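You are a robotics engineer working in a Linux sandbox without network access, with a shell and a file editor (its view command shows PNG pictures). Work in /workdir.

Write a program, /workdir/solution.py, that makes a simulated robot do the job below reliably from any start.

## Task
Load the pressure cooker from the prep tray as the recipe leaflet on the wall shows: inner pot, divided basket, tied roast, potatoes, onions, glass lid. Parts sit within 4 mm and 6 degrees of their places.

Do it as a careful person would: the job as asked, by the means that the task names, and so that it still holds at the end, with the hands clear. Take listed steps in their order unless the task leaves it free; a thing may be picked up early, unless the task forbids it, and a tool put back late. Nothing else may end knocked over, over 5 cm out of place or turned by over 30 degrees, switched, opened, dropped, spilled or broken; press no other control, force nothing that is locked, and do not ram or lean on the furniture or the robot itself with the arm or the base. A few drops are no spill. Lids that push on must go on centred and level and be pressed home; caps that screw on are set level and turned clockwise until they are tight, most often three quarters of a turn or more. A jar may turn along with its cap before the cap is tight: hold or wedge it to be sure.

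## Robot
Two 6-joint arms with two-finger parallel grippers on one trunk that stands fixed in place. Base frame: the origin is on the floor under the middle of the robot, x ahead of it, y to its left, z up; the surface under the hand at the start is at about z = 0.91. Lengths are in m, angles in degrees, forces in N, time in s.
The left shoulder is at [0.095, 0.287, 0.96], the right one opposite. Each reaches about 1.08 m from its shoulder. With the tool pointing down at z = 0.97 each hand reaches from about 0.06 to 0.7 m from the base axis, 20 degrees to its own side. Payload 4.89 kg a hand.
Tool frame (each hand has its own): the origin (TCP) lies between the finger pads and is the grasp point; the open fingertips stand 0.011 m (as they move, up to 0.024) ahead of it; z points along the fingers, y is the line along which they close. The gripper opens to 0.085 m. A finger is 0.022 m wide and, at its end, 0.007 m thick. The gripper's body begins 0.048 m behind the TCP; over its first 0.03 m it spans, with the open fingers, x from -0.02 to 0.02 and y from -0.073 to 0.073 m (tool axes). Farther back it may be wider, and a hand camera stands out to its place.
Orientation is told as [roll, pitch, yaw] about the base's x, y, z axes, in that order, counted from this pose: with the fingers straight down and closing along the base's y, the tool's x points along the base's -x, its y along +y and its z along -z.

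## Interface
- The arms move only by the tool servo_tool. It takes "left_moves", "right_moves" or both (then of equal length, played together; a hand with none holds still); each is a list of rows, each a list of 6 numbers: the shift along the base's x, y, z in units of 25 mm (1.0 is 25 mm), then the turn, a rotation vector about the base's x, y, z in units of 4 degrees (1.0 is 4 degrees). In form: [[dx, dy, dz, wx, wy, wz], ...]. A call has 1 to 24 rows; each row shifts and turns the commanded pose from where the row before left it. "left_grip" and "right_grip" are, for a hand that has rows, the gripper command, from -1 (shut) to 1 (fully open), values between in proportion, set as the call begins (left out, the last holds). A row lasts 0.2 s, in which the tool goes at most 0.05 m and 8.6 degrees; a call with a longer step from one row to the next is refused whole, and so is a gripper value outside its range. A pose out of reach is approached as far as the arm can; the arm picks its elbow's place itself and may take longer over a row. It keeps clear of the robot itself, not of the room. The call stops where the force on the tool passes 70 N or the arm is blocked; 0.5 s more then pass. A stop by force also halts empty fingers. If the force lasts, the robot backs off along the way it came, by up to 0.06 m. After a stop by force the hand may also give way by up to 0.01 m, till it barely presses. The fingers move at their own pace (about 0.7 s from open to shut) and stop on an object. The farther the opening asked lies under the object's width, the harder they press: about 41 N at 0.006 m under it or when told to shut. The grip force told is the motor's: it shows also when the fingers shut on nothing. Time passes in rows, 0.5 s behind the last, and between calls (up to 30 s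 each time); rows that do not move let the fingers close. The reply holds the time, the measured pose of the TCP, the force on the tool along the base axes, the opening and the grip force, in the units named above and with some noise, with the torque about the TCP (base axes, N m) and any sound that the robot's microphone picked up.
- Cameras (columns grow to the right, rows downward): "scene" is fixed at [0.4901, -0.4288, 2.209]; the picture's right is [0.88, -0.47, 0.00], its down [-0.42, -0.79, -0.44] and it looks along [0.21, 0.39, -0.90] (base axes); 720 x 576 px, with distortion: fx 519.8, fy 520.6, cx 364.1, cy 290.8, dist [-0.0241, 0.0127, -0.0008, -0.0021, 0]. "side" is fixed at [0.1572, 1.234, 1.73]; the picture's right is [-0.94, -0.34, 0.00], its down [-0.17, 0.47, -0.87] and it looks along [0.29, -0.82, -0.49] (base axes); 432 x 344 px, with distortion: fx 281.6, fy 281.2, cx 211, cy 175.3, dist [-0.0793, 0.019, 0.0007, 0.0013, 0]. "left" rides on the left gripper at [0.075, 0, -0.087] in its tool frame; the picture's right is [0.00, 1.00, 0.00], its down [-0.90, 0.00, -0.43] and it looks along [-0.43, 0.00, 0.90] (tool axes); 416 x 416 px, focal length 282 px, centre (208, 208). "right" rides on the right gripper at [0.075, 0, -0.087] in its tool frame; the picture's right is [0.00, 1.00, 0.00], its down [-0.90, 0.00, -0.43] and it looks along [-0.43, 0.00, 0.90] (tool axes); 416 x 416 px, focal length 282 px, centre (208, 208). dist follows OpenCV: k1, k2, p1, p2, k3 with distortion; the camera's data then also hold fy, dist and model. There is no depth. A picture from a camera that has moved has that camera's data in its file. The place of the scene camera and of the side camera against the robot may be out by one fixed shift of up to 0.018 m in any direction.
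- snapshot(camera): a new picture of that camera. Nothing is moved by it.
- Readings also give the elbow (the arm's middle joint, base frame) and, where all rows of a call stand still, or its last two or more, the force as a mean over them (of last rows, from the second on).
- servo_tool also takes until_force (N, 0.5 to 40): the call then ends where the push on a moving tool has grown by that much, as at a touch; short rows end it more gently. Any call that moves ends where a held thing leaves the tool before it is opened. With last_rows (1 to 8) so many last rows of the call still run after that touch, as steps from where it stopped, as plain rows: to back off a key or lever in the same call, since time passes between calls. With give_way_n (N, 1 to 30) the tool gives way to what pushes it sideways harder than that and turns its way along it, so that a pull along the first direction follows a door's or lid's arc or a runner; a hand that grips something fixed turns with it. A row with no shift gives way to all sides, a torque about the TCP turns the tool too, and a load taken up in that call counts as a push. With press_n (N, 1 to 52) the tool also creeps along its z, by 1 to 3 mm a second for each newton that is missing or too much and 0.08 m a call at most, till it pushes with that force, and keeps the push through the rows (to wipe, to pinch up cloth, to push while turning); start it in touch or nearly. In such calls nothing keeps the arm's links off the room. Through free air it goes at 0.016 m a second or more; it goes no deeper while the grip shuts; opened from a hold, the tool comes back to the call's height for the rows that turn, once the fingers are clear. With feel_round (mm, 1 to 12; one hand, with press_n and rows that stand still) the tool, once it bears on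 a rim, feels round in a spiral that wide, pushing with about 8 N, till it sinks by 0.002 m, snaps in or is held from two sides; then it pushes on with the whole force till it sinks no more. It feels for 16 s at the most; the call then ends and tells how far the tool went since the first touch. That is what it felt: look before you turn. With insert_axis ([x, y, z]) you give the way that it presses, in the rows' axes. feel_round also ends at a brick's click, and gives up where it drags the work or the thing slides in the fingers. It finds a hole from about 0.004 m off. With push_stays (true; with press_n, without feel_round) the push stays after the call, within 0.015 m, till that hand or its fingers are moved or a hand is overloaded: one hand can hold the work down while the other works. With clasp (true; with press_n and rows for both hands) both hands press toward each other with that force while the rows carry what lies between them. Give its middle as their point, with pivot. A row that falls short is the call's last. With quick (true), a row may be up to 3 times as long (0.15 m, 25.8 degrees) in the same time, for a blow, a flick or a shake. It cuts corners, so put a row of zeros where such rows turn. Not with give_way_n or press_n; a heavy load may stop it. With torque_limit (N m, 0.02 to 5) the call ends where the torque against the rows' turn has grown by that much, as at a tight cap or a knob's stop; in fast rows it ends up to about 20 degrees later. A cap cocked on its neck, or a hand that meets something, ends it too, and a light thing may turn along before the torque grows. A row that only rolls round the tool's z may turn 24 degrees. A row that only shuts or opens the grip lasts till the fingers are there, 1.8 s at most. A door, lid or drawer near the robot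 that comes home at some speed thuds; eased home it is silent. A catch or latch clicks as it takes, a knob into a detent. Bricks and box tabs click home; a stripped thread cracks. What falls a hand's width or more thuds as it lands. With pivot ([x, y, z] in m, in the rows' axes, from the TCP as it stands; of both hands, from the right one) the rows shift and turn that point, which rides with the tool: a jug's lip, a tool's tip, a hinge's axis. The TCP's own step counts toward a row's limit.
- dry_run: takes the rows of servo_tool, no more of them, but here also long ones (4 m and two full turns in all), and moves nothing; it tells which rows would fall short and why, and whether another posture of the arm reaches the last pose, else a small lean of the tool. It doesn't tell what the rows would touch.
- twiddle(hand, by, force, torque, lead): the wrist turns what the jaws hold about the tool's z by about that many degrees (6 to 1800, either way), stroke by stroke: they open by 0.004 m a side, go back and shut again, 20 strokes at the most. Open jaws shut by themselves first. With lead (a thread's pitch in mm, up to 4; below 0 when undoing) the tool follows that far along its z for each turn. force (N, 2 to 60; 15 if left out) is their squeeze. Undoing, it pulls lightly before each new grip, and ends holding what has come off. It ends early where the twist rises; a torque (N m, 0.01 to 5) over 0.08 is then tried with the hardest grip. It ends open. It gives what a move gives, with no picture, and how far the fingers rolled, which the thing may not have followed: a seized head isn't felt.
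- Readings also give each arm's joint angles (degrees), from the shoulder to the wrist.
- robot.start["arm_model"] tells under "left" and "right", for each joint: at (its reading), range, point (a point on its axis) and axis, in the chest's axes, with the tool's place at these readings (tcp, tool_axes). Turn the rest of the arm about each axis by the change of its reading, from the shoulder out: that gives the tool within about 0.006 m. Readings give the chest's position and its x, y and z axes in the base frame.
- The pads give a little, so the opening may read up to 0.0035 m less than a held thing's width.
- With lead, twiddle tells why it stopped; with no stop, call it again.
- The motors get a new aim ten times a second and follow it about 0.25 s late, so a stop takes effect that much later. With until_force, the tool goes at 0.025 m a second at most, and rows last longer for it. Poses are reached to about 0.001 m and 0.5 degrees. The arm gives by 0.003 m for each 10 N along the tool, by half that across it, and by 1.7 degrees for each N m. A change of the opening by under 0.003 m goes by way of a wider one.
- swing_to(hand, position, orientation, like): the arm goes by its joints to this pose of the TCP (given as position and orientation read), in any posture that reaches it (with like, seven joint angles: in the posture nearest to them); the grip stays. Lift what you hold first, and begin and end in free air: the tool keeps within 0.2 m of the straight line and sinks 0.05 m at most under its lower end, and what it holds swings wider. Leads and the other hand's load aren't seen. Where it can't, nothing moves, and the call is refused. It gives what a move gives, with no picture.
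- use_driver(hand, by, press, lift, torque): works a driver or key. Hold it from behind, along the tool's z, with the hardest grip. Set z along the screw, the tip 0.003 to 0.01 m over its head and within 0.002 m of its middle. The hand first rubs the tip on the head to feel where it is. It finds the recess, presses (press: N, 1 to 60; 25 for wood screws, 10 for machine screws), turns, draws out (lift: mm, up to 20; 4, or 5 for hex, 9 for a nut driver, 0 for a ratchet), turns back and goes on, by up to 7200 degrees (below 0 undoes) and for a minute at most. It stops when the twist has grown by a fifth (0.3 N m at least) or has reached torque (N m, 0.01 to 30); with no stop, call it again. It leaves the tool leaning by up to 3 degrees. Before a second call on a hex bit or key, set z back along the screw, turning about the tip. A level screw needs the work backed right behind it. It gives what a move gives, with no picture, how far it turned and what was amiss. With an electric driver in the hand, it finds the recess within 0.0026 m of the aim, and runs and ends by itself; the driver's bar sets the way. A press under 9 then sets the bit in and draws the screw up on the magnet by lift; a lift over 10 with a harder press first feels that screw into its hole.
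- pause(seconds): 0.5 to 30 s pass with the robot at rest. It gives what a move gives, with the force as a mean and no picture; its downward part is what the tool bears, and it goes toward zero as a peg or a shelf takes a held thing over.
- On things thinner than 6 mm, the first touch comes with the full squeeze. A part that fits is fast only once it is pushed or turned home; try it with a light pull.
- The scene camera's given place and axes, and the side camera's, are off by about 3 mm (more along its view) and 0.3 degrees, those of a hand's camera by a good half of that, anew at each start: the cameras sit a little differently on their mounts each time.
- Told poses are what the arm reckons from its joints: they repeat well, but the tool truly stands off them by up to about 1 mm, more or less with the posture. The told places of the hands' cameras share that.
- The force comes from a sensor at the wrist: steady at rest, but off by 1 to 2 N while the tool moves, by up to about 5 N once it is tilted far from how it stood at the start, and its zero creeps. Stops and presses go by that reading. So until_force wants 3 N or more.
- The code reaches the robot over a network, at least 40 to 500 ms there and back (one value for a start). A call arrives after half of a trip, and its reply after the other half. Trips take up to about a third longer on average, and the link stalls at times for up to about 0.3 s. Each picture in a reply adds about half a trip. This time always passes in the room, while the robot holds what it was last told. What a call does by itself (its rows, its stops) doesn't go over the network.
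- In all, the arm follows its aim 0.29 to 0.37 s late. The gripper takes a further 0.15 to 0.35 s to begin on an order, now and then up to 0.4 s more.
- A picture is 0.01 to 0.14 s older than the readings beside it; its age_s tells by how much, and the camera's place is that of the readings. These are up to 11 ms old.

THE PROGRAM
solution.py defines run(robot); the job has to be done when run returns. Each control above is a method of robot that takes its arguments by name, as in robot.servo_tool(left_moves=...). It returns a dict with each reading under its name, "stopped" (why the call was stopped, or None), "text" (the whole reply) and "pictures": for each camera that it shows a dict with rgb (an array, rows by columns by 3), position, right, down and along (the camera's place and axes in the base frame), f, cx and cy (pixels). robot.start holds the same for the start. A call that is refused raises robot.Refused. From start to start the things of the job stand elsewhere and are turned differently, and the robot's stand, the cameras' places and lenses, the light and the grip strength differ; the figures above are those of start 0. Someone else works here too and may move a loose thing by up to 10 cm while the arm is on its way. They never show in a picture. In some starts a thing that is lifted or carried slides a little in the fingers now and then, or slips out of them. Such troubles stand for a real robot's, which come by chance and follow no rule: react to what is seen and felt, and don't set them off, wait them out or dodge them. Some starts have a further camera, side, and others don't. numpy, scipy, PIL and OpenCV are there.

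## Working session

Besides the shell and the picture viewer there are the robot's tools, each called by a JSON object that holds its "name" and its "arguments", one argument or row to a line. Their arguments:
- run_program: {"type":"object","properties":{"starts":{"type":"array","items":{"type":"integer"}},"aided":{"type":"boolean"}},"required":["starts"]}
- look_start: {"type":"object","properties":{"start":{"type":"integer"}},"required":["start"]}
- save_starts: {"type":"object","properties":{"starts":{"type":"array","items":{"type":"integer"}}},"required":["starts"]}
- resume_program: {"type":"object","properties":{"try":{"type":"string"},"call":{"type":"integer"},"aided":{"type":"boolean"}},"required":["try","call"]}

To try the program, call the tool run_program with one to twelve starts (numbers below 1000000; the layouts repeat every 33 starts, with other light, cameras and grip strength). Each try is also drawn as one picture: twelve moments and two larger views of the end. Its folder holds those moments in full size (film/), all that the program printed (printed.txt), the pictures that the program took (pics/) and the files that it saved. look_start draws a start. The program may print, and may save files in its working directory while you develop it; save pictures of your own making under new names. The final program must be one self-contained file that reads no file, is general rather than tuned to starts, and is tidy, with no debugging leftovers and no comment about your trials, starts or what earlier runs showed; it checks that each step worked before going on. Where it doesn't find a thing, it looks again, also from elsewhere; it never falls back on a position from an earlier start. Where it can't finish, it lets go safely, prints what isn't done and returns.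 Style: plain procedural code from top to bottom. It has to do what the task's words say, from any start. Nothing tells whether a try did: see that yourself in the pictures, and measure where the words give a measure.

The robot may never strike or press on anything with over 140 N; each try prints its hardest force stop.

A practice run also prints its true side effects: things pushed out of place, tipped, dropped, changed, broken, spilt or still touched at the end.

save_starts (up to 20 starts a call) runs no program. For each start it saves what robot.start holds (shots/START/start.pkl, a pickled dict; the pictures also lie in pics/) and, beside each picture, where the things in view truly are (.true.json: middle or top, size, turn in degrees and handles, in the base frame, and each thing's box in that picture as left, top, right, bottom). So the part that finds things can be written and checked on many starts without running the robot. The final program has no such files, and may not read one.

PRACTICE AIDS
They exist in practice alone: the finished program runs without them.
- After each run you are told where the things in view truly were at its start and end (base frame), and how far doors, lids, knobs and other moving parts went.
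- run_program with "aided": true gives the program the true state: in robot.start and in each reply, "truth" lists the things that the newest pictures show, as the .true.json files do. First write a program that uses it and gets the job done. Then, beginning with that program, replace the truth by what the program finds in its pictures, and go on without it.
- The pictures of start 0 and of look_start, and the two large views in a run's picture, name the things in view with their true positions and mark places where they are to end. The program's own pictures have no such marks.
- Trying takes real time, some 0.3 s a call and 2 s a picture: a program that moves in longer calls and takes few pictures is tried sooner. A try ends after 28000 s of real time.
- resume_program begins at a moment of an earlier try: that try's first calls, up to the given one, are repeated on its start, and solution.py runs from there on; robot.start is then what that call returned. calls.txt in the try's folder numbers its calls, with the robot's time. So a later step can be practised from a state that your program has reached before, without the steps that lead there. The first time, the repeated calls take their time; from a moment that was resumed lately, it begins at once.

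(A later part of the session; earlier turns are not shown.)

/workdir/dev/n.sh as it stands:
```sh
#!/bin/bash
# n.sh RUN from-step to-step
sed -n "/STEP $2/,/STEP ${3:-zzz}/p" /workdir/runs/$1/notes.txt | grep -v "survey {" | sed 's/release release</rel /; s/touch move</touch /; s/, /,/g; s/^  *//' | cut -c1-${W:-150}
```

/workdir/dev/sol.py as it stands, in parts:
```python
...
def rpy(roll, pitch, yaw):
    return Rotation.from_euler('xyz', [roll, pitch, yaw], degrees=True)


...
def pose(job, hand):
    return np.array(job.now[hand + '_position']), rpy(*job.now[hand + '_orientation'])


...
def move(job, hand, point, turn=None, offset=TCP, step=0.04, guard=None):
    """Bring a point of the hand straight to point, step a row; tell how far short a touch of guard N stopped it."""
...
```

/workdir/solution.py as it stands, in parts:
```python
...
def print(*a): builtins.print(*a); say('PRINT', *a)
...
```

{"name": "run_program", "arguments": {
  "starts": [10,26,28,29,31,32,52,49],
  "aided": true
}}

```text
start 10: the program ran to its end; ended at 831 s after 357 calls; force stops 0; side effects: none; picture: runs/040_start10/film.png
truly, at the start (base frame, m): inner pot middle [0.436, 0.61, 0.992], turned -85.0 degrees; roasting basket middle [0.379, 0.36, 0.977], turned 114.0 degrees; basket divider middle [0.4, 0.114, 0.955], turned -91.0 degrees; basket divider middle [0.399, 0.069, 0.955], turned -91.0 degrees; tied roast middle [0.374, 0.003, 0.942], turned 177.0 degrees; red potato middle [0.351, -0.086, 0.935], turned -91.0 degrees; white onion middle [0.441, -0.089, 0.936], turned -91.0 degrees; red potato middle [0.312, -0.171, 0.935], turned -108.0 degrees; white onion middle [0.446, -0.272, 0.932], turned 44.0 degrees; glass lid middle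 [0.704, 0.556, 0.935], turned -90.0 degrees; minus key middle [0.56, 0.309, 1.068], slid to -0.0 (shut 0.0, open 0.002); plus key middle [0.557, 0.222, 1.068], slid to -0.0 (shut 0.0, open 0.002); rice paddle middle [0.568, -0.162, 0.915], turned -87.0 degrees; beef roast middle [0.679, -0.394, 0.94]; rice key middle [0.56, 0.301, 1.022], slid to -0.0 (shut 0.0, open 0.002); meat key middle [0.558, 0.266, 1.022], slid to -0.0 (shut 0.0, open 0.002)
truly, at the end (base frame, m): inner pot middle [0.714, 0.26, 1.078], turned -94.0 degrees; roasting basket middle [0.715, 0.261, 1.065], turned 88.0 degrees; basket divider middle [0.715, 0.226, 1.055], turned -92.0 degrees; basket divider middle [0.717, 0.296, 1.055], turned -92.0 degrees; tied roast middle [0.716, 0.262, 1.042], turned 177.0 degrees; red potato middle [0.738, 0.196, 1.035], turned -168.0 degrees; white onion middle [0.743, 0.324, 1.036], turned -21.0 degrees; red potato middle [0.686, 0.2, 1.035], turned 150.0 degrees; white onion middle [0.692, 0.324, 1.036], turned 140.0 degrees; glass lid middle [0.714, 0.26, 1.179], turned -94.0 degrees; rice key middle [0.559, 0.302, 1.022], slid to -0.0 (shut 0.0, open 0.002); meat key middle [0.558, 0.266, 1.022], slid to -0.0 (shut 0.0, open 0.002); sear key middle [0.559, 0.302, 0.993], slid to -0.0 (shut 0.0, open 0.002)
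truly, parts that move: minus key slides from 0 (shut) to 2 (open) mm: -0 at the start, -0 to -0 on the way, -0 at the end; plus key slides from 0 (shut) to 2 (open) mm: -0 at the start, -0 to -0 on the way, -0 at the end; rice key slides from 0 (shut) to 2 (open) mm: -0 at the start, -0 to -0 on the way, -0 at the end; meat key slides from 0 (shut) to 2 (open) mm: -0 at the start, -0 to -0 on the way, -0 at the end; steam key slides from 0 (shut) to 2 (open) mm: -0 at the start, -0 to -0 on the way, -0 at the end; sear key slides from 0 (shut) to 2 (open) mm: -0 at the start, -0 to -0 on the way, -0 at the end; box front inner flap turns from 0 (shut) to 150 (open) degrees: -0 at the start, -0 to -0 on the way, -0 at the end; box near outer flap turns from 0 (shut) to 150 (open) degrees: 6.4 at the start, 6.4 to 6.4 on the way, 6.4 at the end
The cooker is loaded.

start 26: the program ran to its end; ended at 983 s after 422 calls; force stops 0; side effects: none; picture: runs/040_start26/film.png
truly, at the start (base frame, m): inner pot middle [0.443, 0.693, 0.992], turned 5.0 degrees; roasting basket middle [0.453, 0.351, 0.979], turned -89.0 degrees; basket divider middle [0.457, 0.211, 0.955], turned -89.0 degrees; basket divider middle [0.458, 0.166, 0.955], turned -89.0 degrees; tied roast middle [0.436, 0.092, 0.942], turned 170.0 degrees; red potato middle [0.416, 0.008, 0.935], turned -89.0 degrees; white onion middle [0.506, 0.01, 0.936], turned -89.0 degrees; red potato middle [0.418, -0.06, 0.935], turned -39.0 degrees; white onion middle [0.427, -0.167, 0.932], turned 89.0 degrees; glass lid middle [0.755, 0.656, 0.935], turned -90.0 degrees; prep tray middle [0.457, 0.181, 0.921], turned -89.0 degrees; plus key middle [0.607, 0.321, 1.068], slid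 to -0.0 (shut 0.0, open 0.002); minus key middle [0.61, 0.409, 1.068], slid to -0.0 (shut 0.0, open 0.002); rice paddle middle [0.618, -0.063, 0.915], turned -87.0 degrees; steam key middle [0.607, 0.329, 1.022], slid to -0.0 (shut 0.0, open 0.002); meat key middle [0.608, 0.365, 1.022], slid to -0.0 (shut 0.0, open 0.002)
truly, at the end (base frame, m): inner pot middle [0.765, 0.359, 1.078], turned -2.0 degrees; roasting basket middle [0.765, 0.359, 1.065], turned -92.0 degrees; basket divider middle [0.765, 0.394, 1.055], turned -92.0 degrees; basket divider middle [0.763, 0.325, 1.055], turned -92.0 degrees; tied roast middle [0.764, 0.359, 1.042], turned 177.0 degrees; red potato middle [0.787, 0.294, 1.035], turned -107.0 degrees; white onion middle [0.791, 0.421, 1.036], turned -15.0 degrees; red potato middle [0.736, 0.296, 1.035], turned -159.0 degrees; white onion middle [0.739, 0.422, 1.036], turned -172.0 degrees; glass lid middle [0.765, 0.359, 1.179], turned -93.0 degrees; rice key middle [0.609, 0.401, 1.022], slid to -0.0 (shut 0.0, open 0.002); meat key middle [0.608, 0.365, 1.022], slid to -0.0 (shut 0.0, open 0.002); steam key middle [0.607, 0.329, 1.022], slid to -0.0 (shut 0.0, open 0.002); sear key middle [0.609, 0.401, 0.993], slid to -0.0 (shut 0.0, open 0.002); slow key middle [0.608, 0.365, 0.993], slid to -0.0 (shut 0.0, open 0.002); warm key middle [0.607, 0.329, 0.993], slid to -0.0 (shut 0.0, open 0.002)
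truly, parts that move: plus key slides from 0 (shut) to 2 (open) mm: -0 at the start, -0 to -0 on the way, -0 at the end; minus key slides from 0 (shut) to 2 (open) mm: -0 at the start, -0 to -0 on the way, -0 at the end; steam key slides from 0 (shut) to 2 (open) mm: -0 at the start, -0 to -0 on the way, -0 at the end; meat key slides from 0 (shut) to 2 (open) mm: -0 at the start, -0 to -0 on the way, -0 at the end; rice key slides from 0 (shut) to 2 (open) mm: -0 at the start, -0 to -0 on the way, -0 at the end; warm key slides from 0 (shut) to 2 (open) mm: -0 at the start, -0 to -0 on the way, -0 at the end; sear key slides from 0 (shut) to 2 (open) mm: -0 at the start, -0 to -0 on the way, -0 at the end; slow key slides from 0 (shut) to 2 (open) mm: -0 at the start, -0 to -0 on the way, -0 at the end
second onion: stopped in row 6 (left hand): the held thing left the tool; the commanded pose is now the measured one
second onion: not seen in its place
The cooker is loaded.

start 28: the program ran to its end; ended at 1008 s after 389 calls; force stops 0; side effects: none; picture: runs/040_start28/film.png
truly, at the start (base frame, m): inner pot middle [0.429, 0.746, 0.992], turned 2.0 degrees; roasting basket middle [0.409, 0.41, 0.979], turned -91.0 degrees; basket divider middle [0.406, 0.27, 0.955], turned -91.0 degrees; basket divider middle [0.405, 0.225, 0.955], turned -91.0 degrees; tied roast middle [0.403, 0.152, 0.942], turned 1.0 degrees; red potato middle [0.356, 0.069, 0.935], turned -91.0 degrees; white onion middle [0.445, 0.067, 0.936], turned -91.0 degrees; red potato middle [0.349, -0.021, 0.936], turned -131.0 degrees; white onion middle [0.495, -0.168, 0.932], turned -87.0 degrees; glass lid middle [0.704, 0.706, 0.935], turned -90.0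 degrees; plus key middle [0.557, 0.372, 1.068], slid to -0.0 (shut 0.0, open 0.002); minus key middle [0.56, 0.459, 1.068], slid to -0.0 (shut 0.0, open 0.002); meat key middle [0.558, 0.416, 1.022], slid to -0.0 (shut 0.0, open 0.002); steam key middle [0.557, 0.38, 1.022], slid to -0.0 (shut 0.0, open 0.002); rice key middle [0.56, 0.451, 1.022], slid to -0.0 (shut 0.0, open 0.002); slow key middle [0.558, 0.416, 0.993], slid to -0.0 (shut 0.0, open 0.002)
truly, at the end (base frame, m): inner pot middle [0.714, 0.411, 1.078], turned -2.0 degrees; roasting basket middle [0.715, 0.409, 1.065], turned -92.0 degrees; basket divider middle [0.714, 0.374, 1.055], turned -92.0 degrees; basket divider middle [0.717, 0.445, 1.055], turned -92.0 degrees; tied roast middle [0.717, 0.409, 1.042], turned -2.0 degrees; red potato middle [0.738, 0.344, 1.035], turned -170.0 degrees; white onion middle [0.742, 0.472, 1.036], turned -18.0 degrees; red potato middle [0.687, 0.346, 1.035], turned 110.0 degrees; white onion middle [0.692, 0.475, 1.036], turned 55.0 degrees; glass lid middle [0.714, 0.411, 1.179], turned -92.0 degrees; rice key middle [0.559, 0.451, 1.022], slid to -0.0 (shut 0.0, open 0.002); meat key middle [0.558, 0.416, 1.022], slid to -0.0 (shut 0.0, open 0.002); steam key middle [0.557, 0.38, 1.022], slid to -0.0 (shut 0.0, open 0.002); sear key middle [0.559, 0.451, 0.993], slid to -0.0 (shut 0.0, open 0.002); slow key middle [0.558, 0.416, 0.993], slid to -0.0 (shut 0.0, open 0.002); cancel key middle [0.559, 0.441, 0.961], slid to -0.0 (shut 0.0, open 0.002)
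truly, parts that move: plus key slides from 0 (shut) to 2 (open) mm: -0 at the start, -0 to -0 on the way, -0 at the end; minus key slides from 0 (shut) to 2 (open) mm: -0 at the start, -0 to -0 on the way, -0 at the end; meat key slides from 0 (shut) to 2 (open) mm: -0 at the start, -0 to -0 on the way, -0 at the end; steam key slides from 0 (shut) to 2 (open) mm: -0 at the start, -0 to -0 on the way, -0 at the end; rice key slides from 0 (shut) to 2 (open) mm: -0 at the start, -0 to -0 on the way, -0 at the end; slow key slides from 0 (shut) to 2 (open) mm: -0 at the start, -0 to -0 on the way, -0 at the end; box near outer flap turns from 0 (shut) to 150 (open) degrees: 6.4 at the start, 6.4 to 6.4 on the way, 6.4 at the end; sear key slides from 0 (shut) to 2 (open) mm: -0 at the start, -0 to -0 on the way, -0 at the end
The cooker is loaded.

start 29: the program ran to its end; ended at 980 s after 427 calls; force stops 0; side effects: none; picture: runs/040_start29/film.png
truly, at the start (base frame, m): inner pot middle [0.43, 0.715, 0.992], turned -82.0 degrees; roasting basket middle [0.397, 0.354, 0.979], turned -97.0 degrees; basket divider middle [0.407, 0.213, 0.955], turned -90.0 degrees; basket divider middle [0.407, 0.168, 0.955], turned -90.0 degrees; tied roast middle [0.373, 0.111, 0.942], turned -8.0 degrees; red potato middle [0.364, 0.015, 0.935], turned -88.0 degrees; white onion middle [0.452, 0.011, 0.936], turned -90.0 degrees; red potato middle [0.494, 0.098, 0.935], turned -45.0 degrees; white onion middle [0.475, -0.071, 0.936], turned 70.0 degrees; glass lid middle [0.704, 0.656, 0.935], turned -90.0 degrees; minus key middle [0.56, 0.409, 1.068], slid to -0.0 (shut 0.0, open 0.002); plus key middle [0.557, 0.322, 1.068], slid to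 -0.0 (shut 0.0, open 0.002); beef roast middle [0.679, -0.294, 0.94]; rice key middle [0.56, 0.401, 1.022], slid to -0.0 (shut 0.0, open 0.002); meat key middle [0.558, 0.365, 1.022], slid to -0.0 (shut 0.0, open 0.002); side plate middle [0.68, -0.3, 0.92], turned -90.0 degrees
truly, at the end (base frame, m): inner pot middle [0.715, 0.359, 1.078], turned -93.0 degrees; roasting basket middle [0.715, 0.36, 1.065], turned -93.0 degrees; basket divider middle [0.717, 0.395, 1.055], turned -93.0 degrees; basket divider middle [0.714, 0.324, 1.055], turned -93.0 degrees; tied roast middle [0.715, 0.36, 1.042], turned -4.0 degrees; red potato middle [0.686, 0.298, 1.035], turned 160.0 degrees; white onion middle [0.744, 0.422, 1.036], turned -2.0 degrees; red potato middle [0.738, 0.294, 1.035], turned -138.0 degrees; white onion middle [0.693, 0.425, 1.036], turned -177.0 degrees; glass lid middle [0.715, 0.359, 1.179], turned -93.0 degrees; rice key middle [0.56, 0.401, 1.022], slid to -0.0 (shut 0.0, open 0.002); meat key middle [0.558, 0.366, 1.022], slid to -0.0 (shut 0.0, open 0.002); steam key middle [0.557, 0.33, 1.022], slid to -0.0 (shut 0.0, open 0.002); sear key middle [0.56, 0.401, 0.993], slid to -0.0 (shut 0.0, open 0.002); slow key middle [0.558, 0.366, 0.993], slid to -0.0 (shut 0.0, open 0.002); warm key middle [0.557, 0.33, 0.993], slid to -0.0 (shut 0.0, open 0.002)
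truly, parts that move: minus key slides from 0 (shut) to 2 (open) mm: -0 at the start, -0 to -0 on the way, -0 at the end; plus key slides from 0 (shut) to 2 (open) mm: -0 at the start, -0 to -0 on the way, -0 at the end; rice key slides from 0 (shut) to 2 (open) mm: -0 at the start, -0 to -0 on the way, -0 at the end; meat key slides from 0 (shut) to 2 (open) mm: -0 at the start, -0 to -0 on the way, -0 at the end; steam key slides from 0 (shut) to 2 (open) mm: -0 at the start, -0 to -0 on the way, -0 at the end; sear key slides from 0 (shut) to 2 (open) mm: -0 at the start, -0 to -0 on the way, -0 at the end; box near outer flap turns from 0 (shut) to 150 (open) degrees: 6.4 at the start, 6.4 to 6.4 on the way, 6.4 at the end; box front inner flap turns from 0 (shut) to 150 (open) degrees: -0 at the start, -0 to -0 on the way, -0 at the end
roast: the roast has rolled in the fingers and would not land square
The cooker is loaded.

start 31: the program ran to its end; ended at 999 s after 406 calls; force stops 0; side effects: none; picture: runs/040_start31/film.png
truly, at the start (base frame, m): inner pot middle [0.48, 0.665, 0.992], turned -82.0 degrees; roasting basket middle [0.459, 0.357, 0.979], turned -167.0 degrees; basket divider middle [0.465, 0.155, 0.955], turned -90.0 degrees; basket divider middle [0.465, 0.11, 0.955], turned -90.0 degrees; tied roast middle [0.465, 0.037, 0.942], turned 2.0 degrees; red potato middle [0.42, -0.047, 0.935], turned -90.0 degrees; white onion middle [0.51, -0.047, 0.936], turned -90.0 degrees; red potato middle [0.548, -0.265, 0.931], turned 3.0 degrees; white onion middle [0.469, -0.192, 0.932], turned 76.0 degrees; glass lid middle [0.755, 0.606, 0.935], turned -90.0 degrees; plus key middle [0.607, 0.271, 1.068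], slid to -0.0 (shut 0.0, open 0.002); prep tray middle [0.465, 0.125, 0.921], turned -90.0 degrees; minus key middle [0.61, 0.359, 1.068], slid to -0.0 (shut 0.0, open 0.002); steam key middle [0.607, 0.279, 1.022], slid to -0.0 (shut 0.0, open 0.002); meat key middle [0.608, 0.315, 1.022], slid to -0.0 (shut 0.0, open 0.002); rice key middle [0.61, 0.351, 1.022], slid to -0.0 (shut 0.0, open 0.002)
truly, at the end (base frame, m): inner pot middle [0.766, 0.309, 1.078], turned -93.0 degrees; roasting basket middle [0.765, 0.31, 1.065], turned -92.0 degrees; basket divider middle [0.766, 0.344, 1.055], turned -92.0 degrees; basket divider middle [0.764, 0.275, 1.055], turned -92.0 degrees; tied roast middle [0.765, 0.31, 1.042], turned -2.0 degrees; red potato middle [0.787, 0.245, 1.035], turned -169.0 degrees; white onion middle [0.792, 0.373, 1.036], turned -2.0 degrees; red potato middle [0.736, 0.247, 1.035], turned -112.0 degrees; white onion middle [0.741, 0.375, 1.036], turned -173.0 degrees; glass lid middle [0.766, 0.309, 1.179], turned -93.0 degrees; rice key middle [0.61, 0.351, 1.022], slid to -0.0 (shut 0.0, open 0.002); meat key middle [0.608, 0.315, 1.022], slid to -0.0 (shut 0.0, open 0.002); sear key middle [0.61, 0.351, 0.993], slid to -0.0 (shut 0.0, open 0.002); steam key middle [0.607, 0.279, 1.022], slid to -0.0 (shut 0.0, open 0.002)
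truly, parts that move: plus key slides from 0 (shut) to 2 (open) mm: -0 at the start, -0 to -0 on the way, -0 at the end; minus key slides from 0 (shut) to 2 (open) mm: -0 at the start, -0 to -0 on the way, -0 at the end; steam key slides from 0 (shut) to 2 (open) mm: -0 at the start, -0 to -0 on the way, -0 at the end; meat key slides from 0 (shut) to 2 (open) mm: -0 at the start, -0 to -0 on the way, -0 at the end; rice key slides from 0 (shut) to 2 (open) mm: -0 at the start, -0 to -0 on the way, -0 at the end; warm key slides from 0 (shut) to 2 (open) mm: -0 at the start, -0 to -0 on the way, -0 at the end; box near outer flap turns from 0 (shut) to 150 (open) degrees: 6.4 at the start, 6.4 to 6.4 on the way, 6.4 at the end; box front inner flap turns from 0 (shut) to 150 (open) degrees: -0 at the start, -0 to -0 on the way, -0 at the end
inner pot: the fingers met something on their way to the inner pot
The cooker is loaded.

start 32: the program ran to its end; ended at 442 s after 203 calls; force stops 2, the hardest at 89 N; side effects: none; picture: runs/040_start32/film.png
truly, at the start (base frame, m): inner pot middle [0.43, 0.695, 0.992], turned -85.0 degrees; roasting basket middle [0.412, 0.44, 0.977], turned 83.0 degrees; basket divider middle [0.415, 0.205, 0.955], turned -90.0 degrees; basket divider middle [0.415, 0.16, 0.955], turned -90.0 degrees; tied roast middle [0.415, 0.087, 0.942], turned 2.0 degrees; red potato middle [0.37, 0.003, 0.935], turned -90.0 degrees; white onion middle [0.46, 0.003, 0.936], turned -90.0 degrees; red potato middle [0.403, -0.153, 0.931], turned 175.0 degrees; white onion middle [0.464, -0.195, 0.932], turned 41.0 degrees; glass lid middle [0.705, 0.656, 0.935], turned -90.0 degrees; minus key middle [0.56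, 0.409, 1.068], slid to -0.0 (shut 0.0, open 0.002); plus key middle [0.557, 0.321, 1.068], slid to -0.0 (shut 0.0, open 0.002); meat key middle [0.558, 0.365, 1.022], slid to -0.0 (shut 0.0, open 0.002); rice key middle [0.56, 0.401, 1.022], slid to -0.0 (shut 0.0, open 0.002); steam key middle [0.557, 0.329, 1.022], slid to -0.0 (shut 0.0, open 0.002); slow key middle [0.558, 0.365, 0.993], slid to -0.0 (shut 0.0, open 0.002)
truly, at the end (base frame, m): inner pot middle [0.716, 0.36, 1.078], turned -92.0 degrees; roasting basket middle [0.379, 0.423, 1.011], turned 84.0 degrees; basket divider middle [0.415, 0.205, 0.955], turned -90.0 degrees; basket divider middle [0.415, 0.16, 0.955], turned -90.0 degrees; tied roast middle [0.415, 0.087, 0.942], turned 2.0 degrees; red potato middle [0.37, 0.003, 0.935], turned -90.0 degrees; white onion middle [0.46, 0.003, 0.936], turned -90.0 degrees; red potato middle [0.403, -0.153, 0.931], turned 175.0 degrees; white onion middle [0.464, -0.195, 0.932], turned 41.0 degrees; glass lid middle [0.705, 0.656, 0.935], turned -90.0 degrees; minus key middle [0.56, 0.409, 1.068], slid to -0.0 (shut 0.0, open 0.002); plus key middle [0.557, 0.321, 1.068], slid to -0.0 (shut 0.0, open 0.002); rice key middle [0.56, 0.401, 1.022], slid to -0.0 (shut 0.0, open 0.002); meat key middle [0.558, 0.365, 1.022], slid to -0.0 (shut 0.0, open 0.002); steam key middle [0.557, 0.329, 1.022], slid to -0.0 (shut 0.0, open 0.002); sear key middle [0.56, 0.401, 0.993], slid to -0.0 (shut 0.0, open 0.002)
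truly, parts that move: minus key slides from 0 (shut) to 2 (open) mm: -0 at the start, -0 to -0 on the way, -0 at the end; plus key slides from 0 (shut) to 2 (open) mm: -0 at the start, -0 to -0 on the way, -0 at the end; meat key slides from 0 (shut) to 2 (open) mm: -0 at the start, -0 to -0 on the way, -0 at the end; rice key slides from 0 (shut) to 2 (open) mm: -0 at the start, -0 to -0 on the way, -0 at the end; steam key slides from 0 (shut) to 2 (open) mm: -0 at the start, -0 to -0 on the way, -0 at the end; slow key slides from 0 (shut) to 2 (open) mm: -0 at the start, -0 to -0 on the way, -0 at the end; box near outer flap turns from 0 (shut) to 150 (open) degrees: 6.4 at the start, 6.4 to 6.4 on the way, 6.4 at the end; box front inner flap turns from 0 (shut) to 150 (open) degrees: -0 at the start, -0 to -0 on the way, -0 at the end
inner pot: the inner pot is not held as it should be
basket: stopped in row 9 (left hand): the force on the tool passed its limit at 89 N (the readings are from after the stop); the commanded pose is now the measured one
While putting the basket back: stopped in row 4 (left hand): the held thing left the tool; the commanded pose is now the measured one
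basket: not seen in its place
basket: the basket is no longer where it was seen
basket: stopped in row 9 (left hand): the force on the tool passed its limit at 80 N (the readings are from after the stop); the commanded pose is now the measured one
While putting the basket back: stopped in row 5 (left hand): the held thing left the tool; the commanded pose is now the measured one
basket: not seen in its place
Stopping: no basket is to be seen
Not done: basket, left divider, right divider, roast, first potato, second potato, first onion, second onion, lid

start 52: the program ran to its end; ended at 1167 s after 479 calls; force stops 0; side effects: none; picture: runs/040_start52/film.png
truly, at the start (base frame, m): inner pot middle [0.488, 0.668, 0.992], turned -86.0 degrees; roasting basket middle [0.447, 0.365, 0.979], turned 21.0 degrees; basket divider middle [0.465, 0.155, 0.955], turned -90.0 degrees; basket divider middle [0.465, 0.11, 0.955], turned -90.0 degrees; tied roast middle [0.465, 0.037, 0.942], turned 2.0 degrees; red potato middle [0.42, -0.047, 0.935], turned -90.0 degrees; white onion middle [0.51, -0.047, 0.936], turned -90.0 degrees; red potato middle [0.49, -0.294, 0.931], turned 95.0 degrees; white onion middle [0.509, -0.21, 0.932], turned 163.0 degrees; glass lid middle [0.755, 0.606, 0.935], turned -90.0 degrees; minus key middle [0.61, 0.359, 1.068], slid to -0.0 (shut 0.0, open 0.002); plus key middle [0.607, 0.271, 1.068], slid to -0.0 (shut 0.0, open 0.002); rice key middle [0.61, 0.351, 1.022], slid to -0.0 (shut 0.0, open 0.002); meat key middle [0.608, 0.315, 1.022], slid to -0.0 (shut 0.0, open 0.002); steam key middle [0.607, 0.279, 1.022], slid to -0.0 (shut 0.0, open 0.002); sear key middle [0.61, 0.351, 0.993], slid to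 -0.0 (shut 0.0, open 0.002)
truly, at the end (base frame, m): inner pot middle [0.765, 0.31, 1.078], turned -92.0 degrees; roasting basket middle [0.765, 0.309, 1.065], turned 87.0 degrees; basket divider middle [0.767, 0.344, 1.055], turned -92.0 degrees; basket divider middle [0.765, 0.274, 1.055], turned -92.0 degrees; tied roast middle [0.766, 0.309, 1.042], turned -3.0 degrees; red potato middle [0.736, 0.247, 1.035], turned 153.0 degrees; white onion middle [0.742, 0.373, 1.036], turned 20.0 degrees; red potato middle [0.787, 0.244, 1.035], turned 78.0 degrees; white onion middle [0.794, 0.373, 1.036], turned -125.0 degrees; glass lid middle [0.765, 0.31, 1.179], turned -93.0 degrees; rice key middle [0.61, 0.351, 1.022], slid to -0.0 (shut 0.0, open 0.002); meat key middle [0.608, 0.315, 1.022], slid to -0.0 (shut 0.0, open 0.002); sear key middle [0.61, 0.351, 0.993], slid to -0.0 (shut 0.0, open 0.002); steam key middle [0.607, 0.279, 1.022], slid to -0.0 (shut 0.0, open 0.002)
truly, parts that move: minus key slides from 0 (shut) to 2 (open) mm: -0 at the start, -0 to -0 on the way, -0 at the end; plus key slides from 0 (shut) to 2 (open) mm: -0 at the start, -0 to -0 on the way, -0 at the end; rice key slides from 0 (shut) to 2 (open) mm: -0 at the start, -0 to -0 on the way, -0 at the end; meat key slides from 0 (shut) to 2 (open) mm: -0 at the start, -0 to -0 on the way, -0 at the end; steam key slides from 0 (shut) to 2 (open) mm: -0 at the start, -0 to -0 on the way, -0 at the end; sear key slides from 0 (shut) to 2 (open) mm: -0 at the start, -0 to -0 on the way, -0 at the end; box near outer flap turns from 0 (shut) to 150 (open) degrees: 6.4 at the start, 6.4 to 6.4 on the way, 6.4 at the end; box front inner flap turns from 0 (shut) to 150 (open) degrees: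 -0 at the start, -0 to -0 on the way, -0 at the end
inner pot: the fingers met something on their way to the inner pot
basket: the basket is not held as it should be
basket: not seen in its place
right divider: stopped in row 6 (left hand): the held thing left the tool; the commanded pose is now the measured one
right divider: not seen in its place
roast: the roast has rolled in the fingers and would not land square
The cooker is loaded.

start 49: the program ran to its end; ended at 1054 s after 464 calls; force stops 0; side effects: none; picture: runs/040_start49/film.png
truly, at the start (base frame, m): inner pot middle [0.477, 0.413, 0.992], turned -84.0 degrees; roasting basket middle [0.45, 0.143, 0.977], turned 81.0 degrees; basket divider middle [0.465, -0.095, 0.955], turned -90.0 degrees; basket divider middle [0.465, -0.14, 0.955], turned -90.0 degrees; tied roast middle [0.465, -0.213, 0.942], turned 2.0 degrees; red potato middle [0.42, -0.297, 0.935], turned -90.0 degrees; white onion middle [0.501, -0.511, 0.932], turned 81.0 degrees; red potato middle [0.397, -0.46, 0.931], turned -141.0 degrees; white onion middle [0.535, -0.313, 0.936], turned -92.0 degrees; glass lid middle [0.754, 0.356, 0.935], turned -90.0 degrees; minus key middle [0.61, 0.109, 1.068], slid to -0.0 (shut 0.0, open 0.002); plus key middle [0.607, 0.021, 1.068], slid to -0.0 (shut 0.0, open 0.002); rice key middle [0.61, 0.101, 1.022], slid to -0.0 (shut 0.0, open 0.002); meat key middle [0.608, 0.065, 1.022], slid to -0.0 (shut 0.0, open 0.002); steam key middle [0.607, 0.029, 1.022], slid to -0.0 (shut 0.0, open 0.002); sear key middle [0.61, 0.101, 0.993], slid to -0.0 (shut 0.0, open 0.002)
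truly, at the end (base frame, m): inner pot middle [0.764, 0.06, 1.078], turned -92.0 degrees; roasting basket middle [0.764, 0.06, 1.065], turned 88.0 degrees; basket divider middle [0.766, 0.096, 1.055], turned -92.0 degrees; basket divider middle [0.763, 0.025, 1.055], turned -92.0 degrees; tied roast middle [0.763, 0.06, 1.042], turned -5.0 degrees; red potato middle [0.787, -0.005, 1.035], turned -171.0 degrees; white onion middle [0.741, 0.125, 1.036], turned -171.0 degrees; red potato middle [0.735, -0.002, 1.035], turned 107.0 degrees; white onion middle [0.792, 0.122, 1.036], turned -20.0 degrees; glass lid middle [0.764, 0.06, 1.179], turned -92.0 degrees; box front inner flap middle [0.788, 0.688, 1.255], turned to -0.0 degrees (shut 0.0, open 150.0); box near outer flap middle [0.84, 0.555, 1.27], turned to 6.4 degrees (shut 0.0, open 150.0)
truly, parts that move: minus key slides from 0 (shut) to 2 (open) mm: -0 at the start, -0 to -0 on the way, -0 at the end; plus key slides from 0 (shut) to 2 (open) mm: -0 at the start, -0 to -0 on the way, -0 at the end; rice key slides from 0 (shut) to 2 (open) mm: -0 at the start, -0 to -0 on the way, -0 at the end; meat key slides from 0 (shut) to 2 (open) mm: -0 at the start, -0 to -0 on the way, -0 at the end; steam key slides from 0 (shut) to 2 (open) mm: -0 at the start, -0 to -0 on the way, -0 at the end; sear key slides from 0 (shut) to 2 (open) mm: -0 at the start, -0 to -0 on the way, -0 at the end; box front inner flap turns from 0 (shut) to 150 (open) degrees: -0 at the start, -0 to -0 on the way, -0 at the end; box near outer flap turns from 0 (shut) to 150 (open) degrees: 6.4 at the start, 6.4 to 6.4 on the way, 6.4 at the end
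inner pot: the fingers met something on their way to the inner pot
The cooker is loaded.
```

```bash
cd /workdir; cp dev/sol.py dev/sol_040.py; python3 dev/res.py 040; W=190 dev/n.sh 040_start32 'inner pot' | cut -c1-200; for s in 31 52 49; do W=170 dev/n.sh 040_start$s 'inner pot' basket | head -8; done
```

```text
10 pot(-1,0)f-2 bask(0,1) div(1,1) div(1,1) roast(1,2) p(0,1) p(-2,3) o(1,1) o(0,-1) lid(-1,0)y-2 | slides 3 stirs 1 
26 pot(0,-1)f0 bask(0,-1) div(-1,-1) div(-1,0) roast(-1,-1) p(-1,-1) p(-2,-1) o(-1,-2) o(-3,-3)! lid(0,-1) | slides 7 stirs 1 
28 pot(-1,1)f0 bask(0,-1) div(0,-1) div(1,0) roast(2,-1) p(0,-1) p(-1,-1) o(0,-1) o(0,0) lid(-1,1) | slides 6 stirs 1 
29 pot(0,-1)f-1 bask(0,0) div(1,0) div(0,-1) roast(0,0)y-2 p(-2,1) p(0,-1) o(2,-1) o(1,0) lid(0,-1) | slides 7 stirs 1 
31 pot(1,-1)f-1 bask(0,0) div(0,-1) div(0,0) roast(0,0) p(-1,0) p(-2,0) o(0,0) o(-1,0) lid(1,-1) | slides 5 stirs 1 
32 pot(1,0)f0 | slides 3 stirs 0 | thud
49 pot(-1,0)f0 bask(-1,0) div(0,1) div(-1,0) roast(-2,0)y-3 p(-1,0) p(-3,1) o(-1,0) o(0,-1) lid(-1,0) | slides 5 stirs 0 
52 pot(0,0)f0 bask(0,-1) div(1,-1) div(1,-1) roast(1,-1) p(-2,0) p(-1,-1) o(0,-2) o(2,0) lid(0,0) | slides 6 stirs 1 
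#17 STEP inner pot t56
#19 close left inner pot score 1.06 err [-0.5,-1.4,-0.0] TRUE [-285.0,335.0,992.0] y-85 t0
#23 grasp<put_pot inner pot score 0.97 last 0.60 err [0.1,-1.0,-0.0] TRUE [-285.0,335.0,992.0] y-85 t0
#26 shut t75 p[-394.6,333.7,1047.8] o[-11.7,-0.2,90.2] F[0.4,-0.8,-0.8] w0.0000 g18 
PRINT inner pot: the inner pot is not held as it should be
#26 rel let_go t75 p[-394.6,333.7,1047.8] o[-11.7,-0.2,90.2] F[0.4,-0.8,-0.8] w0.0000 g18 
#34 close left inner pot score 1.07 err [0.7,-1.2,-0.0] TRUE [-258.0,406.0,992.0] y-86 t0
#38 grasp<put_pot inner pot score 1.04 last 0.72 err [0.9,-0.8,-0.0] TRUE [-258.0,406.0,992.0] y-86 t0
#41 shut t105 p[-366.8,404.9,1048.5] o[-10.9,0.3,89.5] F[2.1,-3.7,-0.3] w0.0109 g22 
#41 rel put_pot t105 p[-366.8,404.9,1048.5] o[-10.9,0.3,89.5] F[2.1,-3.7,-0.3] w0.0109 g22 
#46 grasp<put_pot inner pot score 0.96 last 0.47 err [1.7,-4.1,-0.0] TRUE [-259.0,409.0,992.0] y-84 t0
#49 shut t119 p[-366.8,416.8,1047.7] o[-11.1,-0.1,84.2] F[1.7,-1.5,0.1] w0.0100 g23 
#50 put_pot inner pot score 0.07 err [0.4,-0.4,-1.0] TRUE [-259.0,404.0,993.0] y-87 t0
#57 touch put_pot t152 p[-106.6,21.8,1174.5] o[-11.7,-0.4,78.6] F[4.1,-2.0,-8.2] w0.0100 g23 
#65 rel put_pot t164 p[-106.9,21.8,1177.6] o[-11.4,0.2,78.1] F[0.7,-1.1,2.5] w0.0348 g0 
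#71 pot_placed inner pot score 1.34 err [0.5,-1.9,-0.0] TRUE [1.0,2.0,1078.0] y-91 t0
#78 rel slide<pot_placed t187 p[-109.9,21.1,1179.0] o[0.0,0.0,78.4] F[-2.2,0.4,0.0] w0.0136 g24 
#84 pot_placed inner pot score 1.30 err [-0.3,-1.6,-0.0] TRUE [0.0,-3.0,1078.0] y-92 t0
#91 rel slide<pot_placed t210 p[-109.8,20.6,1179.0] o[-0.2,0.1,78.3] F[-2.5,-2.2,-0.5] w0.0136 g24 
#97 pot_placed inner pot score 1.27 err [0.6,-1.7,-0.0] TRUE [-1.0,-2.0,1078.0] y-93 t0
#104 rel slide<pot_placed t234 p[-109.6,20.5,1178.5] o[-0.3,0.0,78.5] F[-0.8,-1.3,-1.9] w0.0136 g24 
#110 pot_placed inner pot score 1.29 err [0.1,-1.3,-0.0] TRUE [1.0,0.0,1078.0] y-92 t0
#110 STEP basket t244
#113 close left basket score 0.67 err [-1.4,-4.5,1.0] yaw 2.1 TRUE [-303.0,80.0,977.0] y83 t2
#116 grasp<put_basket basket score 0.61 last 0.55 err [-0.9,-4.8,1.0] yaw 1.7 TRUE [-303.0,80.0,977.0] y83 t2
#119 shut t262 p[-393.6,83.8,1056.1] o[-0.2,0.1,85.0] F[0.0,0.2,-0.1] w0.0080 g24 
#123 MISHAP move<put_basket stopped in row 9 (left hand): the force on the tool passed i t273 p[-236.9,8.1,1359.6] o[0.8,-0.3,87.7] F[-3.6,-0.8,4.5] w0.0100 g24 
PRINT basket: stopped in row 9 (left hand): the force on the tool passed its limit at 89 N (the readings are from after the stop); the commanded pose is now the measured one
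#126 MISHAP move<travel<let_go stopped in row 4 (left hand): the held thing left the tool;  t279 p[-393.1,83.3,1357.7] o[0.0,0.3,84.4] F[-0.1,-0.9,-0.6] w0.0000 g20 
PRINT While putting the basket back: stopped in row 4 (left hand): the held thing left the tool; the commanded pose is now the measured one
#126 rel let_go t279 p[-393.1,83.3,1357.7] o[0.0,0.3,84.4] F[-0.1,-0.9,-0.6] w0.0000 g20 
#132 pot_placed<basket_placed inner pot score 1.33 err [-0.2,-1.6,-0.0] TRUE [1.0,0.0,1078.0] y-92 t0
#136 see_basket<basket_placed basket score 0.42 err [381.1,-73.3,88.0] yaw 16.0 TRUE [-387.0,72.0,977.0] y74 t2
PRINT basket: not seen in its place
#141 close left basket score 0.75 err [-0.8,-2.8,1.0] yaw -1.4 TRUE [-387.0,72.0,977.0] y74 t2
#144 grasp<put_basket basket score 0.58 last 0.32 err [-7.8,-7.1,1.0] yaw 2.6 TRUE [-380.0,76.0,977.0] y70 t2
PRINT basket: the basket is no longer where it was seen
#144 rel let_go t309 p[-473.5,96.1,1124.8] o[0.0,0.0,72.5] F[0.3,-0.6,-0.4] w0.0352 g0 
#149 close left basket score 0.72 err [-1.7,-2.8,1.0] yaw 1.1 TRUE [-380.0,76.0,977.0] y70 t2
#152 grasp<put_basket basket score 0.79 last 0.91 err [-2.0,-2.5,1.0] yaw -1.3 TRUE [-380.0,76.0,977.0] y70 t2
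#155 shut t331 p[-465.5,106.8,1054.4] o[-0.3,-0.4,68.8] F[1.2,0.6,-0.4] w0.0080 g24 
#159 MISHAP move<put_basket stopped in row 9 (left hand): the force on the tool passed i t342 p[-237.0,7.3,1358.9] o[1.6,-1.0,87.6] F[-4.2,-0.7,3.9] w0.0095 g24 
PRINT basket: stopped in row 9 (left hand): the force on the tool passed its limit at 80 N (the readings are from after the stop); the commanded pose is now the measured one
#161 MISHAP move<travel<let_go stopped in row 5 (left hand): the held thing left the tool;  t345 p[-256.1,16.1,1369.3] o[0.1,0.1,86.3] F[0.5,-1.3,-0.9] w0.0000 g20 ['heard: thud']
PRINT While putting the basket back: stopped in row 5 (left hand): the held thing left the tool; the commanded pose is now the measured one
#161 rel let_go t345 p[-256.1,16.1,1369.3] o[0.1,0.1,86.3] F[0.5,-1.3,-0.9] w0.0000 g20 ['heard: thud']
#167 pot_placed<basket_placed inner pot score 1.29 err [-0.1,-1.7,-0.0] TRUE [1.0,0.0,1078.0] y-92 t0
#171 see_basket<basket_placed basket score 0.42 err [330.1,-65.6,54.0] yaw 6.5 TRUE [-336.0,63.0,1011.0] y84 t90
PRINT basket: not seen in its place
#174 close: no basket [0.33,0.43,0.91]
PRINT Stopping: no basket is to be seen
PRINT Not done: basket,left divider,right divider,roast,first potato,second potato,first onion,second onion,lid
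#17 STEP inner pot t61
#19 close left inner pot score 1.16 err [-0.8,-0.6,-0.0] TRUE [-285.0,355.0,992.0] y-82 t0
#23 grasp<put_pot inner pot score 1.14 last 0.78 err [-0.5,-0.8,-0.0] TRUE [-285.0,355.0,992.0] y-82 t0
#25 touch grasp<put_pot t80 p[-404.3,354.9,1092.6] o[-11.7,-0.2,90.3] F[-0.8,0.2,0.9] w0.0405 g0 
PRINT inner pot: the fingers met something on their way to the inner pot
#25 rel let_go t80 p[-404.3,354.9,1092.6] o[-11.7,-0.2,90.3] F[-0.8,0.2,0.9] w0.0405 g0 
#32 close left inner pot score 1.16 err [-1.0,-0.8,-0.0] TRUE [-266.0,307.0,992.0] y-82 t0
#36 grasp<put_pot inner pot score 1.15 last 0.78 err [-1.0,-0.8,-0.0] TRUE [-266.0,307.0,992.0] y-82 t0
#17 STEP inner pot t60
#19 close left inner pot score 1.13 err [-0.9,-1.3,-0.0] TRUE [-277.0,358.0,992.0] y-86 t0
#23 grasp<put_pot inner pot score 1.08 last 0.67 err [-0.6,-1.1,-0.0] TRUE [-277.0,358.0,992.0] y-86 t0
#25 touch grasp<put_pot t78 p[-395.6,357.1,1092.8] o[-11.4,-0.1,89.6] F[0.8,0.1,2.0] w0.0401 g1 
PRINT inner pot: the fingers met something on their way to the inner pot
#25 rel let_go t78 p[-395.6,357.1,1092.8] o[-11.4,-0.1,89.6] F[0.8,0.1,2.0] w0.0401 g1 
#32 close left inner pot score 1.12 err [-0.8,-1.2,-0.0] TRUE [-282.0,433.0,992.0] y-87 t0
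#36 grasp<put_pot inner pot score 1.09 last 0.69 err [-0.7,-1.2,-0.0] TRUE [-282.0,433.0,992.0] y-87 t0
#18 STEP inner pot t59
#20 close left inner pot score 1.10 err [0.1,-1.0,-0.0] TRUE [-288.0,353.0,992.0] y-84 t0
#24 grasp<put_pot inner pot score 0.99 last 0.62 err [0.8,-1.0,-0.0] TRUE [-288.0,353.0,992.0] y-84 t0
#26 touch grasp<put_pot t76 p[-404.8,352.1,1092.2] o[-11.7,-0.2,90.1] F[0.1,0.1,0.8] w0.0403 g1 
PRINT inner pot: the fingers met something on their way to the inner pot
#26 rel let_go t76 p[-404.8,352.1,1092.2] o[-11.7,-0.2,90.1] F[0.1,0.1,0.8] w0.0403 g1 
#33 close left inner pot score 1.11 err [-0.3,-0.8,-0.0] TRUE [-266.0,399.0,992.0] y-84 t0
#37 grasp<put_pot inner pot score 1.02 last 0.66 err [0.3,-0.7,-0.0] TRUE [-266.0,399.0,992.0] y-84 t0
```

View /workdir/runs/040_start32/film.png

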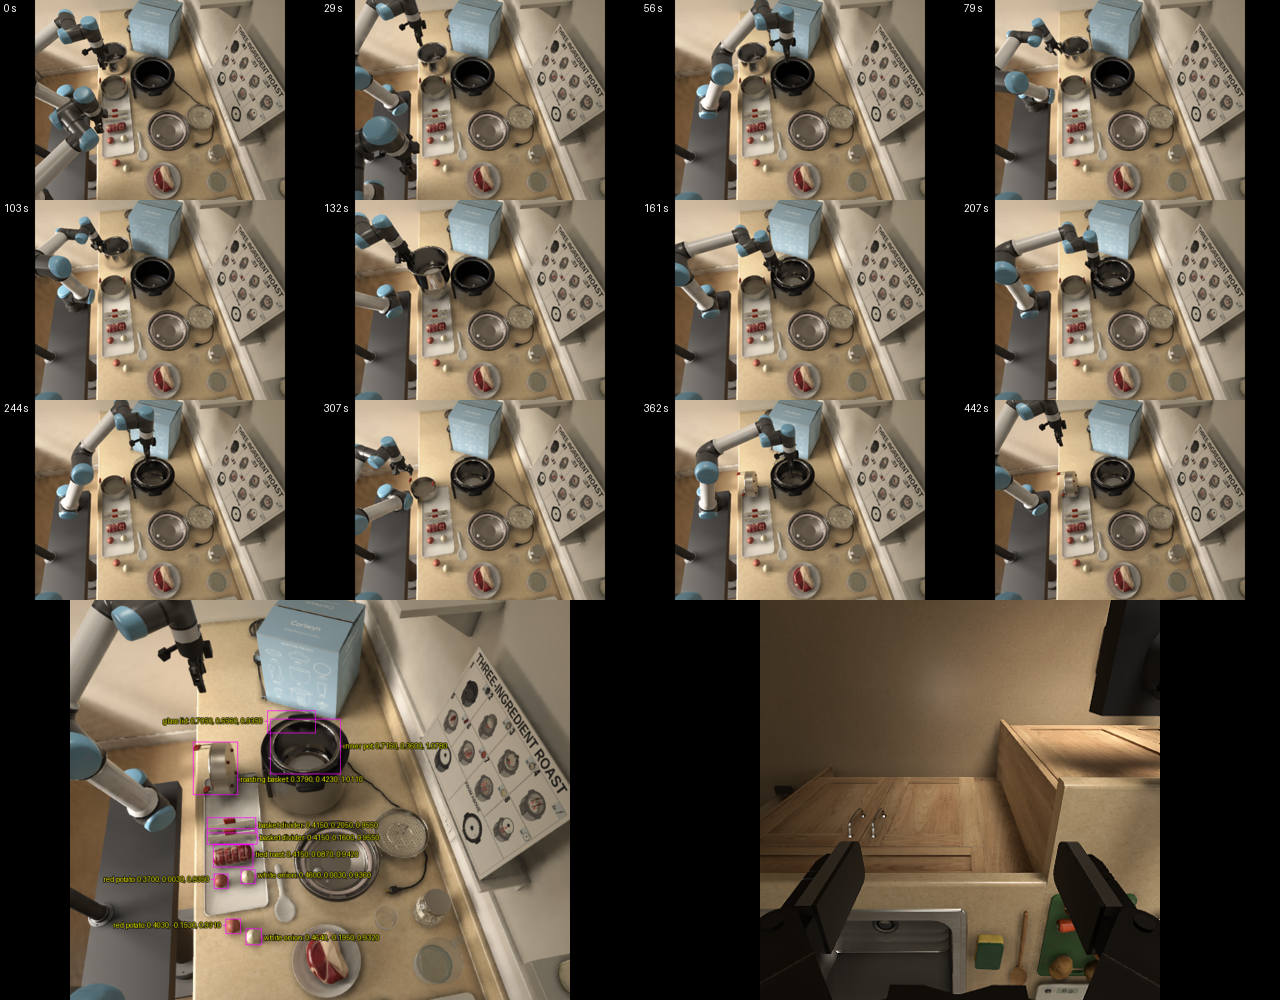

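```bash
cd /workdir && sed -n 117,127p runs/040_start32/calls.txt; cat dev/x7.py | head -30; cat dev/sol.py > solution.py && cat >> solution.py <<'EOF'


def run(robot):
    job = SimpleNamespace(robot=robot, now=robot.start, hand='left', turns={'left': rpy(*robot.start['left_orientation'])})
    def show(cam):
        t = robot.snapshot(camera=cam)['truth']; t = t if isinstance(t, list) else t['things']
        print(job.now['left_position'], job.now['left_orientation'], job.now['left_force'], job.now['left_torque'], job.now['left_gripper_width'], [(x['centre'], x['yaw'], x['tilt']) for x in t if x['name'] == 'roasting basket'])
    show('scene'); show('left')
    for k in range(5):
        s = move(job, 'left', pose(job, 'left')[0] + [0.035, 0, 0.001], step=0.01, guard=10)
        show('scene')
        if s > 0.003: break
    show('left')
EOF
```

```text
117 257.6 s servo_tool
118 260.4 s servo_tool
119 262.1 s servo_tool
120 264.1 s servo_tool
121 268.2 s servo_tool
122 270.3 s servo_tool
123 272.9 s servo_tool
124 273.9 s servo_tool
125 277.2 s servo_tool
126 278.6 s servo_tool
127 279.9 s servo_tool

def run(robot):
    ROLL, WIDTH, DY = 0, 0.085, 0.0
    job = SimpleNamespace(robot=robot, now=robot.pause(seconds=0.5), hand='left', hold=None, surveys=0, leads={}, cooker=None, mounts={}, counter={})
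    job.turns = {hand: rpy(*job.now[hand + '_orientation']) for hand in SHOULDERS}
    def truth():
        t = robot.snapshot(camera='left')['truth']; t = t if isinstance(t, list) else t['things']
        return {x['name']: x for x in t}
    T = truth(); b = np.array(T['roasting basket']['centre']); yaw = T['roasting basket']['yaw'] % 180 - 90
    def see(tag):
        T = truth(); r = job.now; x = T['tied roast']
        print(tag, ((np.array(r['left_position']) - at(b, 0)) * 1000).round(1).tolist(), r['left_orientation'], r['left_force'], r['left_gripper_width'], r['left_grip_force'],
              ((np.array(x['centre']) - at(b, 0)) * 1000).round().tolist(), x['yaw'], x['tilt'], x['foot_top_z'])
        return np.array(x['centre'])
    p = see('start'); tcp, turn = pose(job, 'left'); off = turn.inv().apply(p - tcp)
    lower(job, 'left', at(b, 1.1175 + off[2] + 0.0006 * abs(ROLL)) + [0.0016, DY, 0], rpy(ROLL, 0, yaw), off); see('low')
    set_grip(job, 'left', WIDTH); shift(job, 'left', 0.04 * UP); see('after')
```

{"name": "resume_program", "arguments": {
  "try": "040_start32",
  "call": 122,
  "aided": true
}}

```text
start 32: the program ran to its end; ended at 275 s after 7 calls; force stops 0; side effects: roast basket is still touched; picture: runs/041_start32/film.png
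truly, at the start (base frame, m): inner pot middle [0.43, 0.695, 0.992], turned -85.0 degrees; roasting basket middle [0.412, 0.44, 0.977], turned 83.0 degrees; basket divider middle [0.415, 0.205, 0.955], turned -90.0 degrees; basket divider middle [0.415, 0.16, 0.955], turned -90.0 degrees; tied roast middle [0.415, 0.087, 0.942], turned 2.0 degrees; red potato middle [0.37, 0.003, 0.935], turned -90.0 degrees; white onion middle [0.46, 0.003, 0.936], turned -90.0 degrees; red potato middle [0.403, -0.153, 0.931], turned 175.0 degrees; white onion middle [0.464, -0.195, 0.932], turned 41.0 degrees; glass lid middle [0.705, 0.656, 0.935], turned -90.0 degrees; minus key middle [0.56, 0.409, 1.068], slid to -0.0 (shut 0.0, open 0.002); plus key middle [0.557, 0.321, 1.068], slid to -0.0 (shut 0.0, open 0.002); meat key middle [0.558, 0.365, 1.022], slid to -0.0 (shut 0.0, open 0.002); rice key middle [0.56, 0.401, 1.022], slid to -0.0 (shut 0.0, open 0.002); steam key middle [0.557, 0.329, 1.022], slid to -0.0 (shut 0.0, open 0.002); slow key middle [0.558, 0.365, 0.993], slid to -0.0 (shut 0.0, open 0.002)
truly, at the end (base frame, m): inner pot middle [0.716, 0.36, 1.078], turned -92.0 degrees; roasting basket middle [0.508, 0.377, 1.225], turned 88.0 degrees; basket divider middle [0.415, 0.205, 0.955], turned -90.0 degrees; basket divider middle [0.415, 0.16, 0.955], turned -90.0 degrees; tied roast middle [0.415, 0.087, 0.942], turned 2.0 degrees; red potato middle [0.37, 0.003, 0.935], turned -90.0 degrees; white onion middle [0.46, 0.003, 0.936], turned -90.0 degrees; red potato middle [0.403, -0.153, 0.931], turned 175.0 degrees; white onion middle [0.464, -0.195, 0.932], turned 41.0 degrees; glass lid middle [0.705, 0.656, 0.935], turned -90.0 degrees; rice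 key middle [0.56, 0.401, 1.022], slid to -0.0 (shut 0.0, open 0.002); steam key middle [0.557, 0.329, 1.022], slid to -0.0 (shut 0.0, open 0.002); slow key middle [0.558, 0.365, 0.993], slid to -0.0 (shut 0.0, open 0.002); sear key middle [0.56, 0.401, 0.993], slid to -0.0 (shut 0.0, open 0.002); warm key middle [0.557, 0.329, 0.993], slid to -0.0 (shut 0.0, open 0.002); pressure cooker middle [0.715, 0.36, 1.031], turned -92.0 degrees
truly, parts that move: minus key slides from 0 (shut) to 2 (open) mm: -0 at the start, -0 to -0 on the way, -0 at the end; plus key slides from 0 (shut) to 2 (open) mm: -0 at the start, -0 to -0 on the way, -0 at the end; meat key slides from 0 (shut) to 2 (open) mm: -0 at the start, -0 to -0 on the way, -0 at the end; rice key slides from 0 (shut) to 2 (open) mm: -0 at the start, -0 to -0 on the way, -0 at the end; steam key slides from 0 (shut) to 2 (open) mm: -0 at the start, -0 to -0 on the way, -0 at the end; slow key slides from 0 (shut) to 2 (open) mm: -0 at the start, -0 to -0 on the way, -0 at the end; box near outer flap turns from 0 (shut) to 150 (open) degrees: 6.4 at the start, 6.4 to 6.4 on the way, 6.4 at the end; box front inner flap turns from 0 (shut) to 150 (open) degrees: -0 at the start, -0 to -0 on the way, -0 at the end
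[0.3864, 0.3721, 1.3299] [-0.1, 0.0, 87.1] [-0.5, -0.6, -3.3] [0.08, 0.18, -0.01] 0.0083 [([0.473, 0.376, 1.246], 87.0, 4)]
[0.3864, 0.3721, 1.3299] [-0.1, 0.0, 87.1] [-0.5, -0.6, -3.3] [0.08, 0.18, -0.01] 0.0083 [([0.473, 0.376, 1.246], 87.0, 4)]
[0.4212, 0.3726, 1.3305] [-0.3, 0.0, 87.1] [-0.3, -0.3, -3.4] [0.03, 0.12, -0.01] 0.0095 [([0.488, 0.376, 1.224], 88.0, 18)]
[0.4426, 0.3726, 1.333] [-0.2, 0.0, 87.1] [-2.0, -0.8, 0.2] [0.13, 0.08, 0.0] 0.0095 [([0.508, 0.377, 1.225], 88.0, 19)]
[0.4426, 0.3726, 1.333] [-0.2, 0.0, 87.1] [-2.0, -0.8, 0.2] [0.13, 0.08, 0.0] 0.0095 [([0.508, 0.376, 1.225], 88.0, 19)]
```

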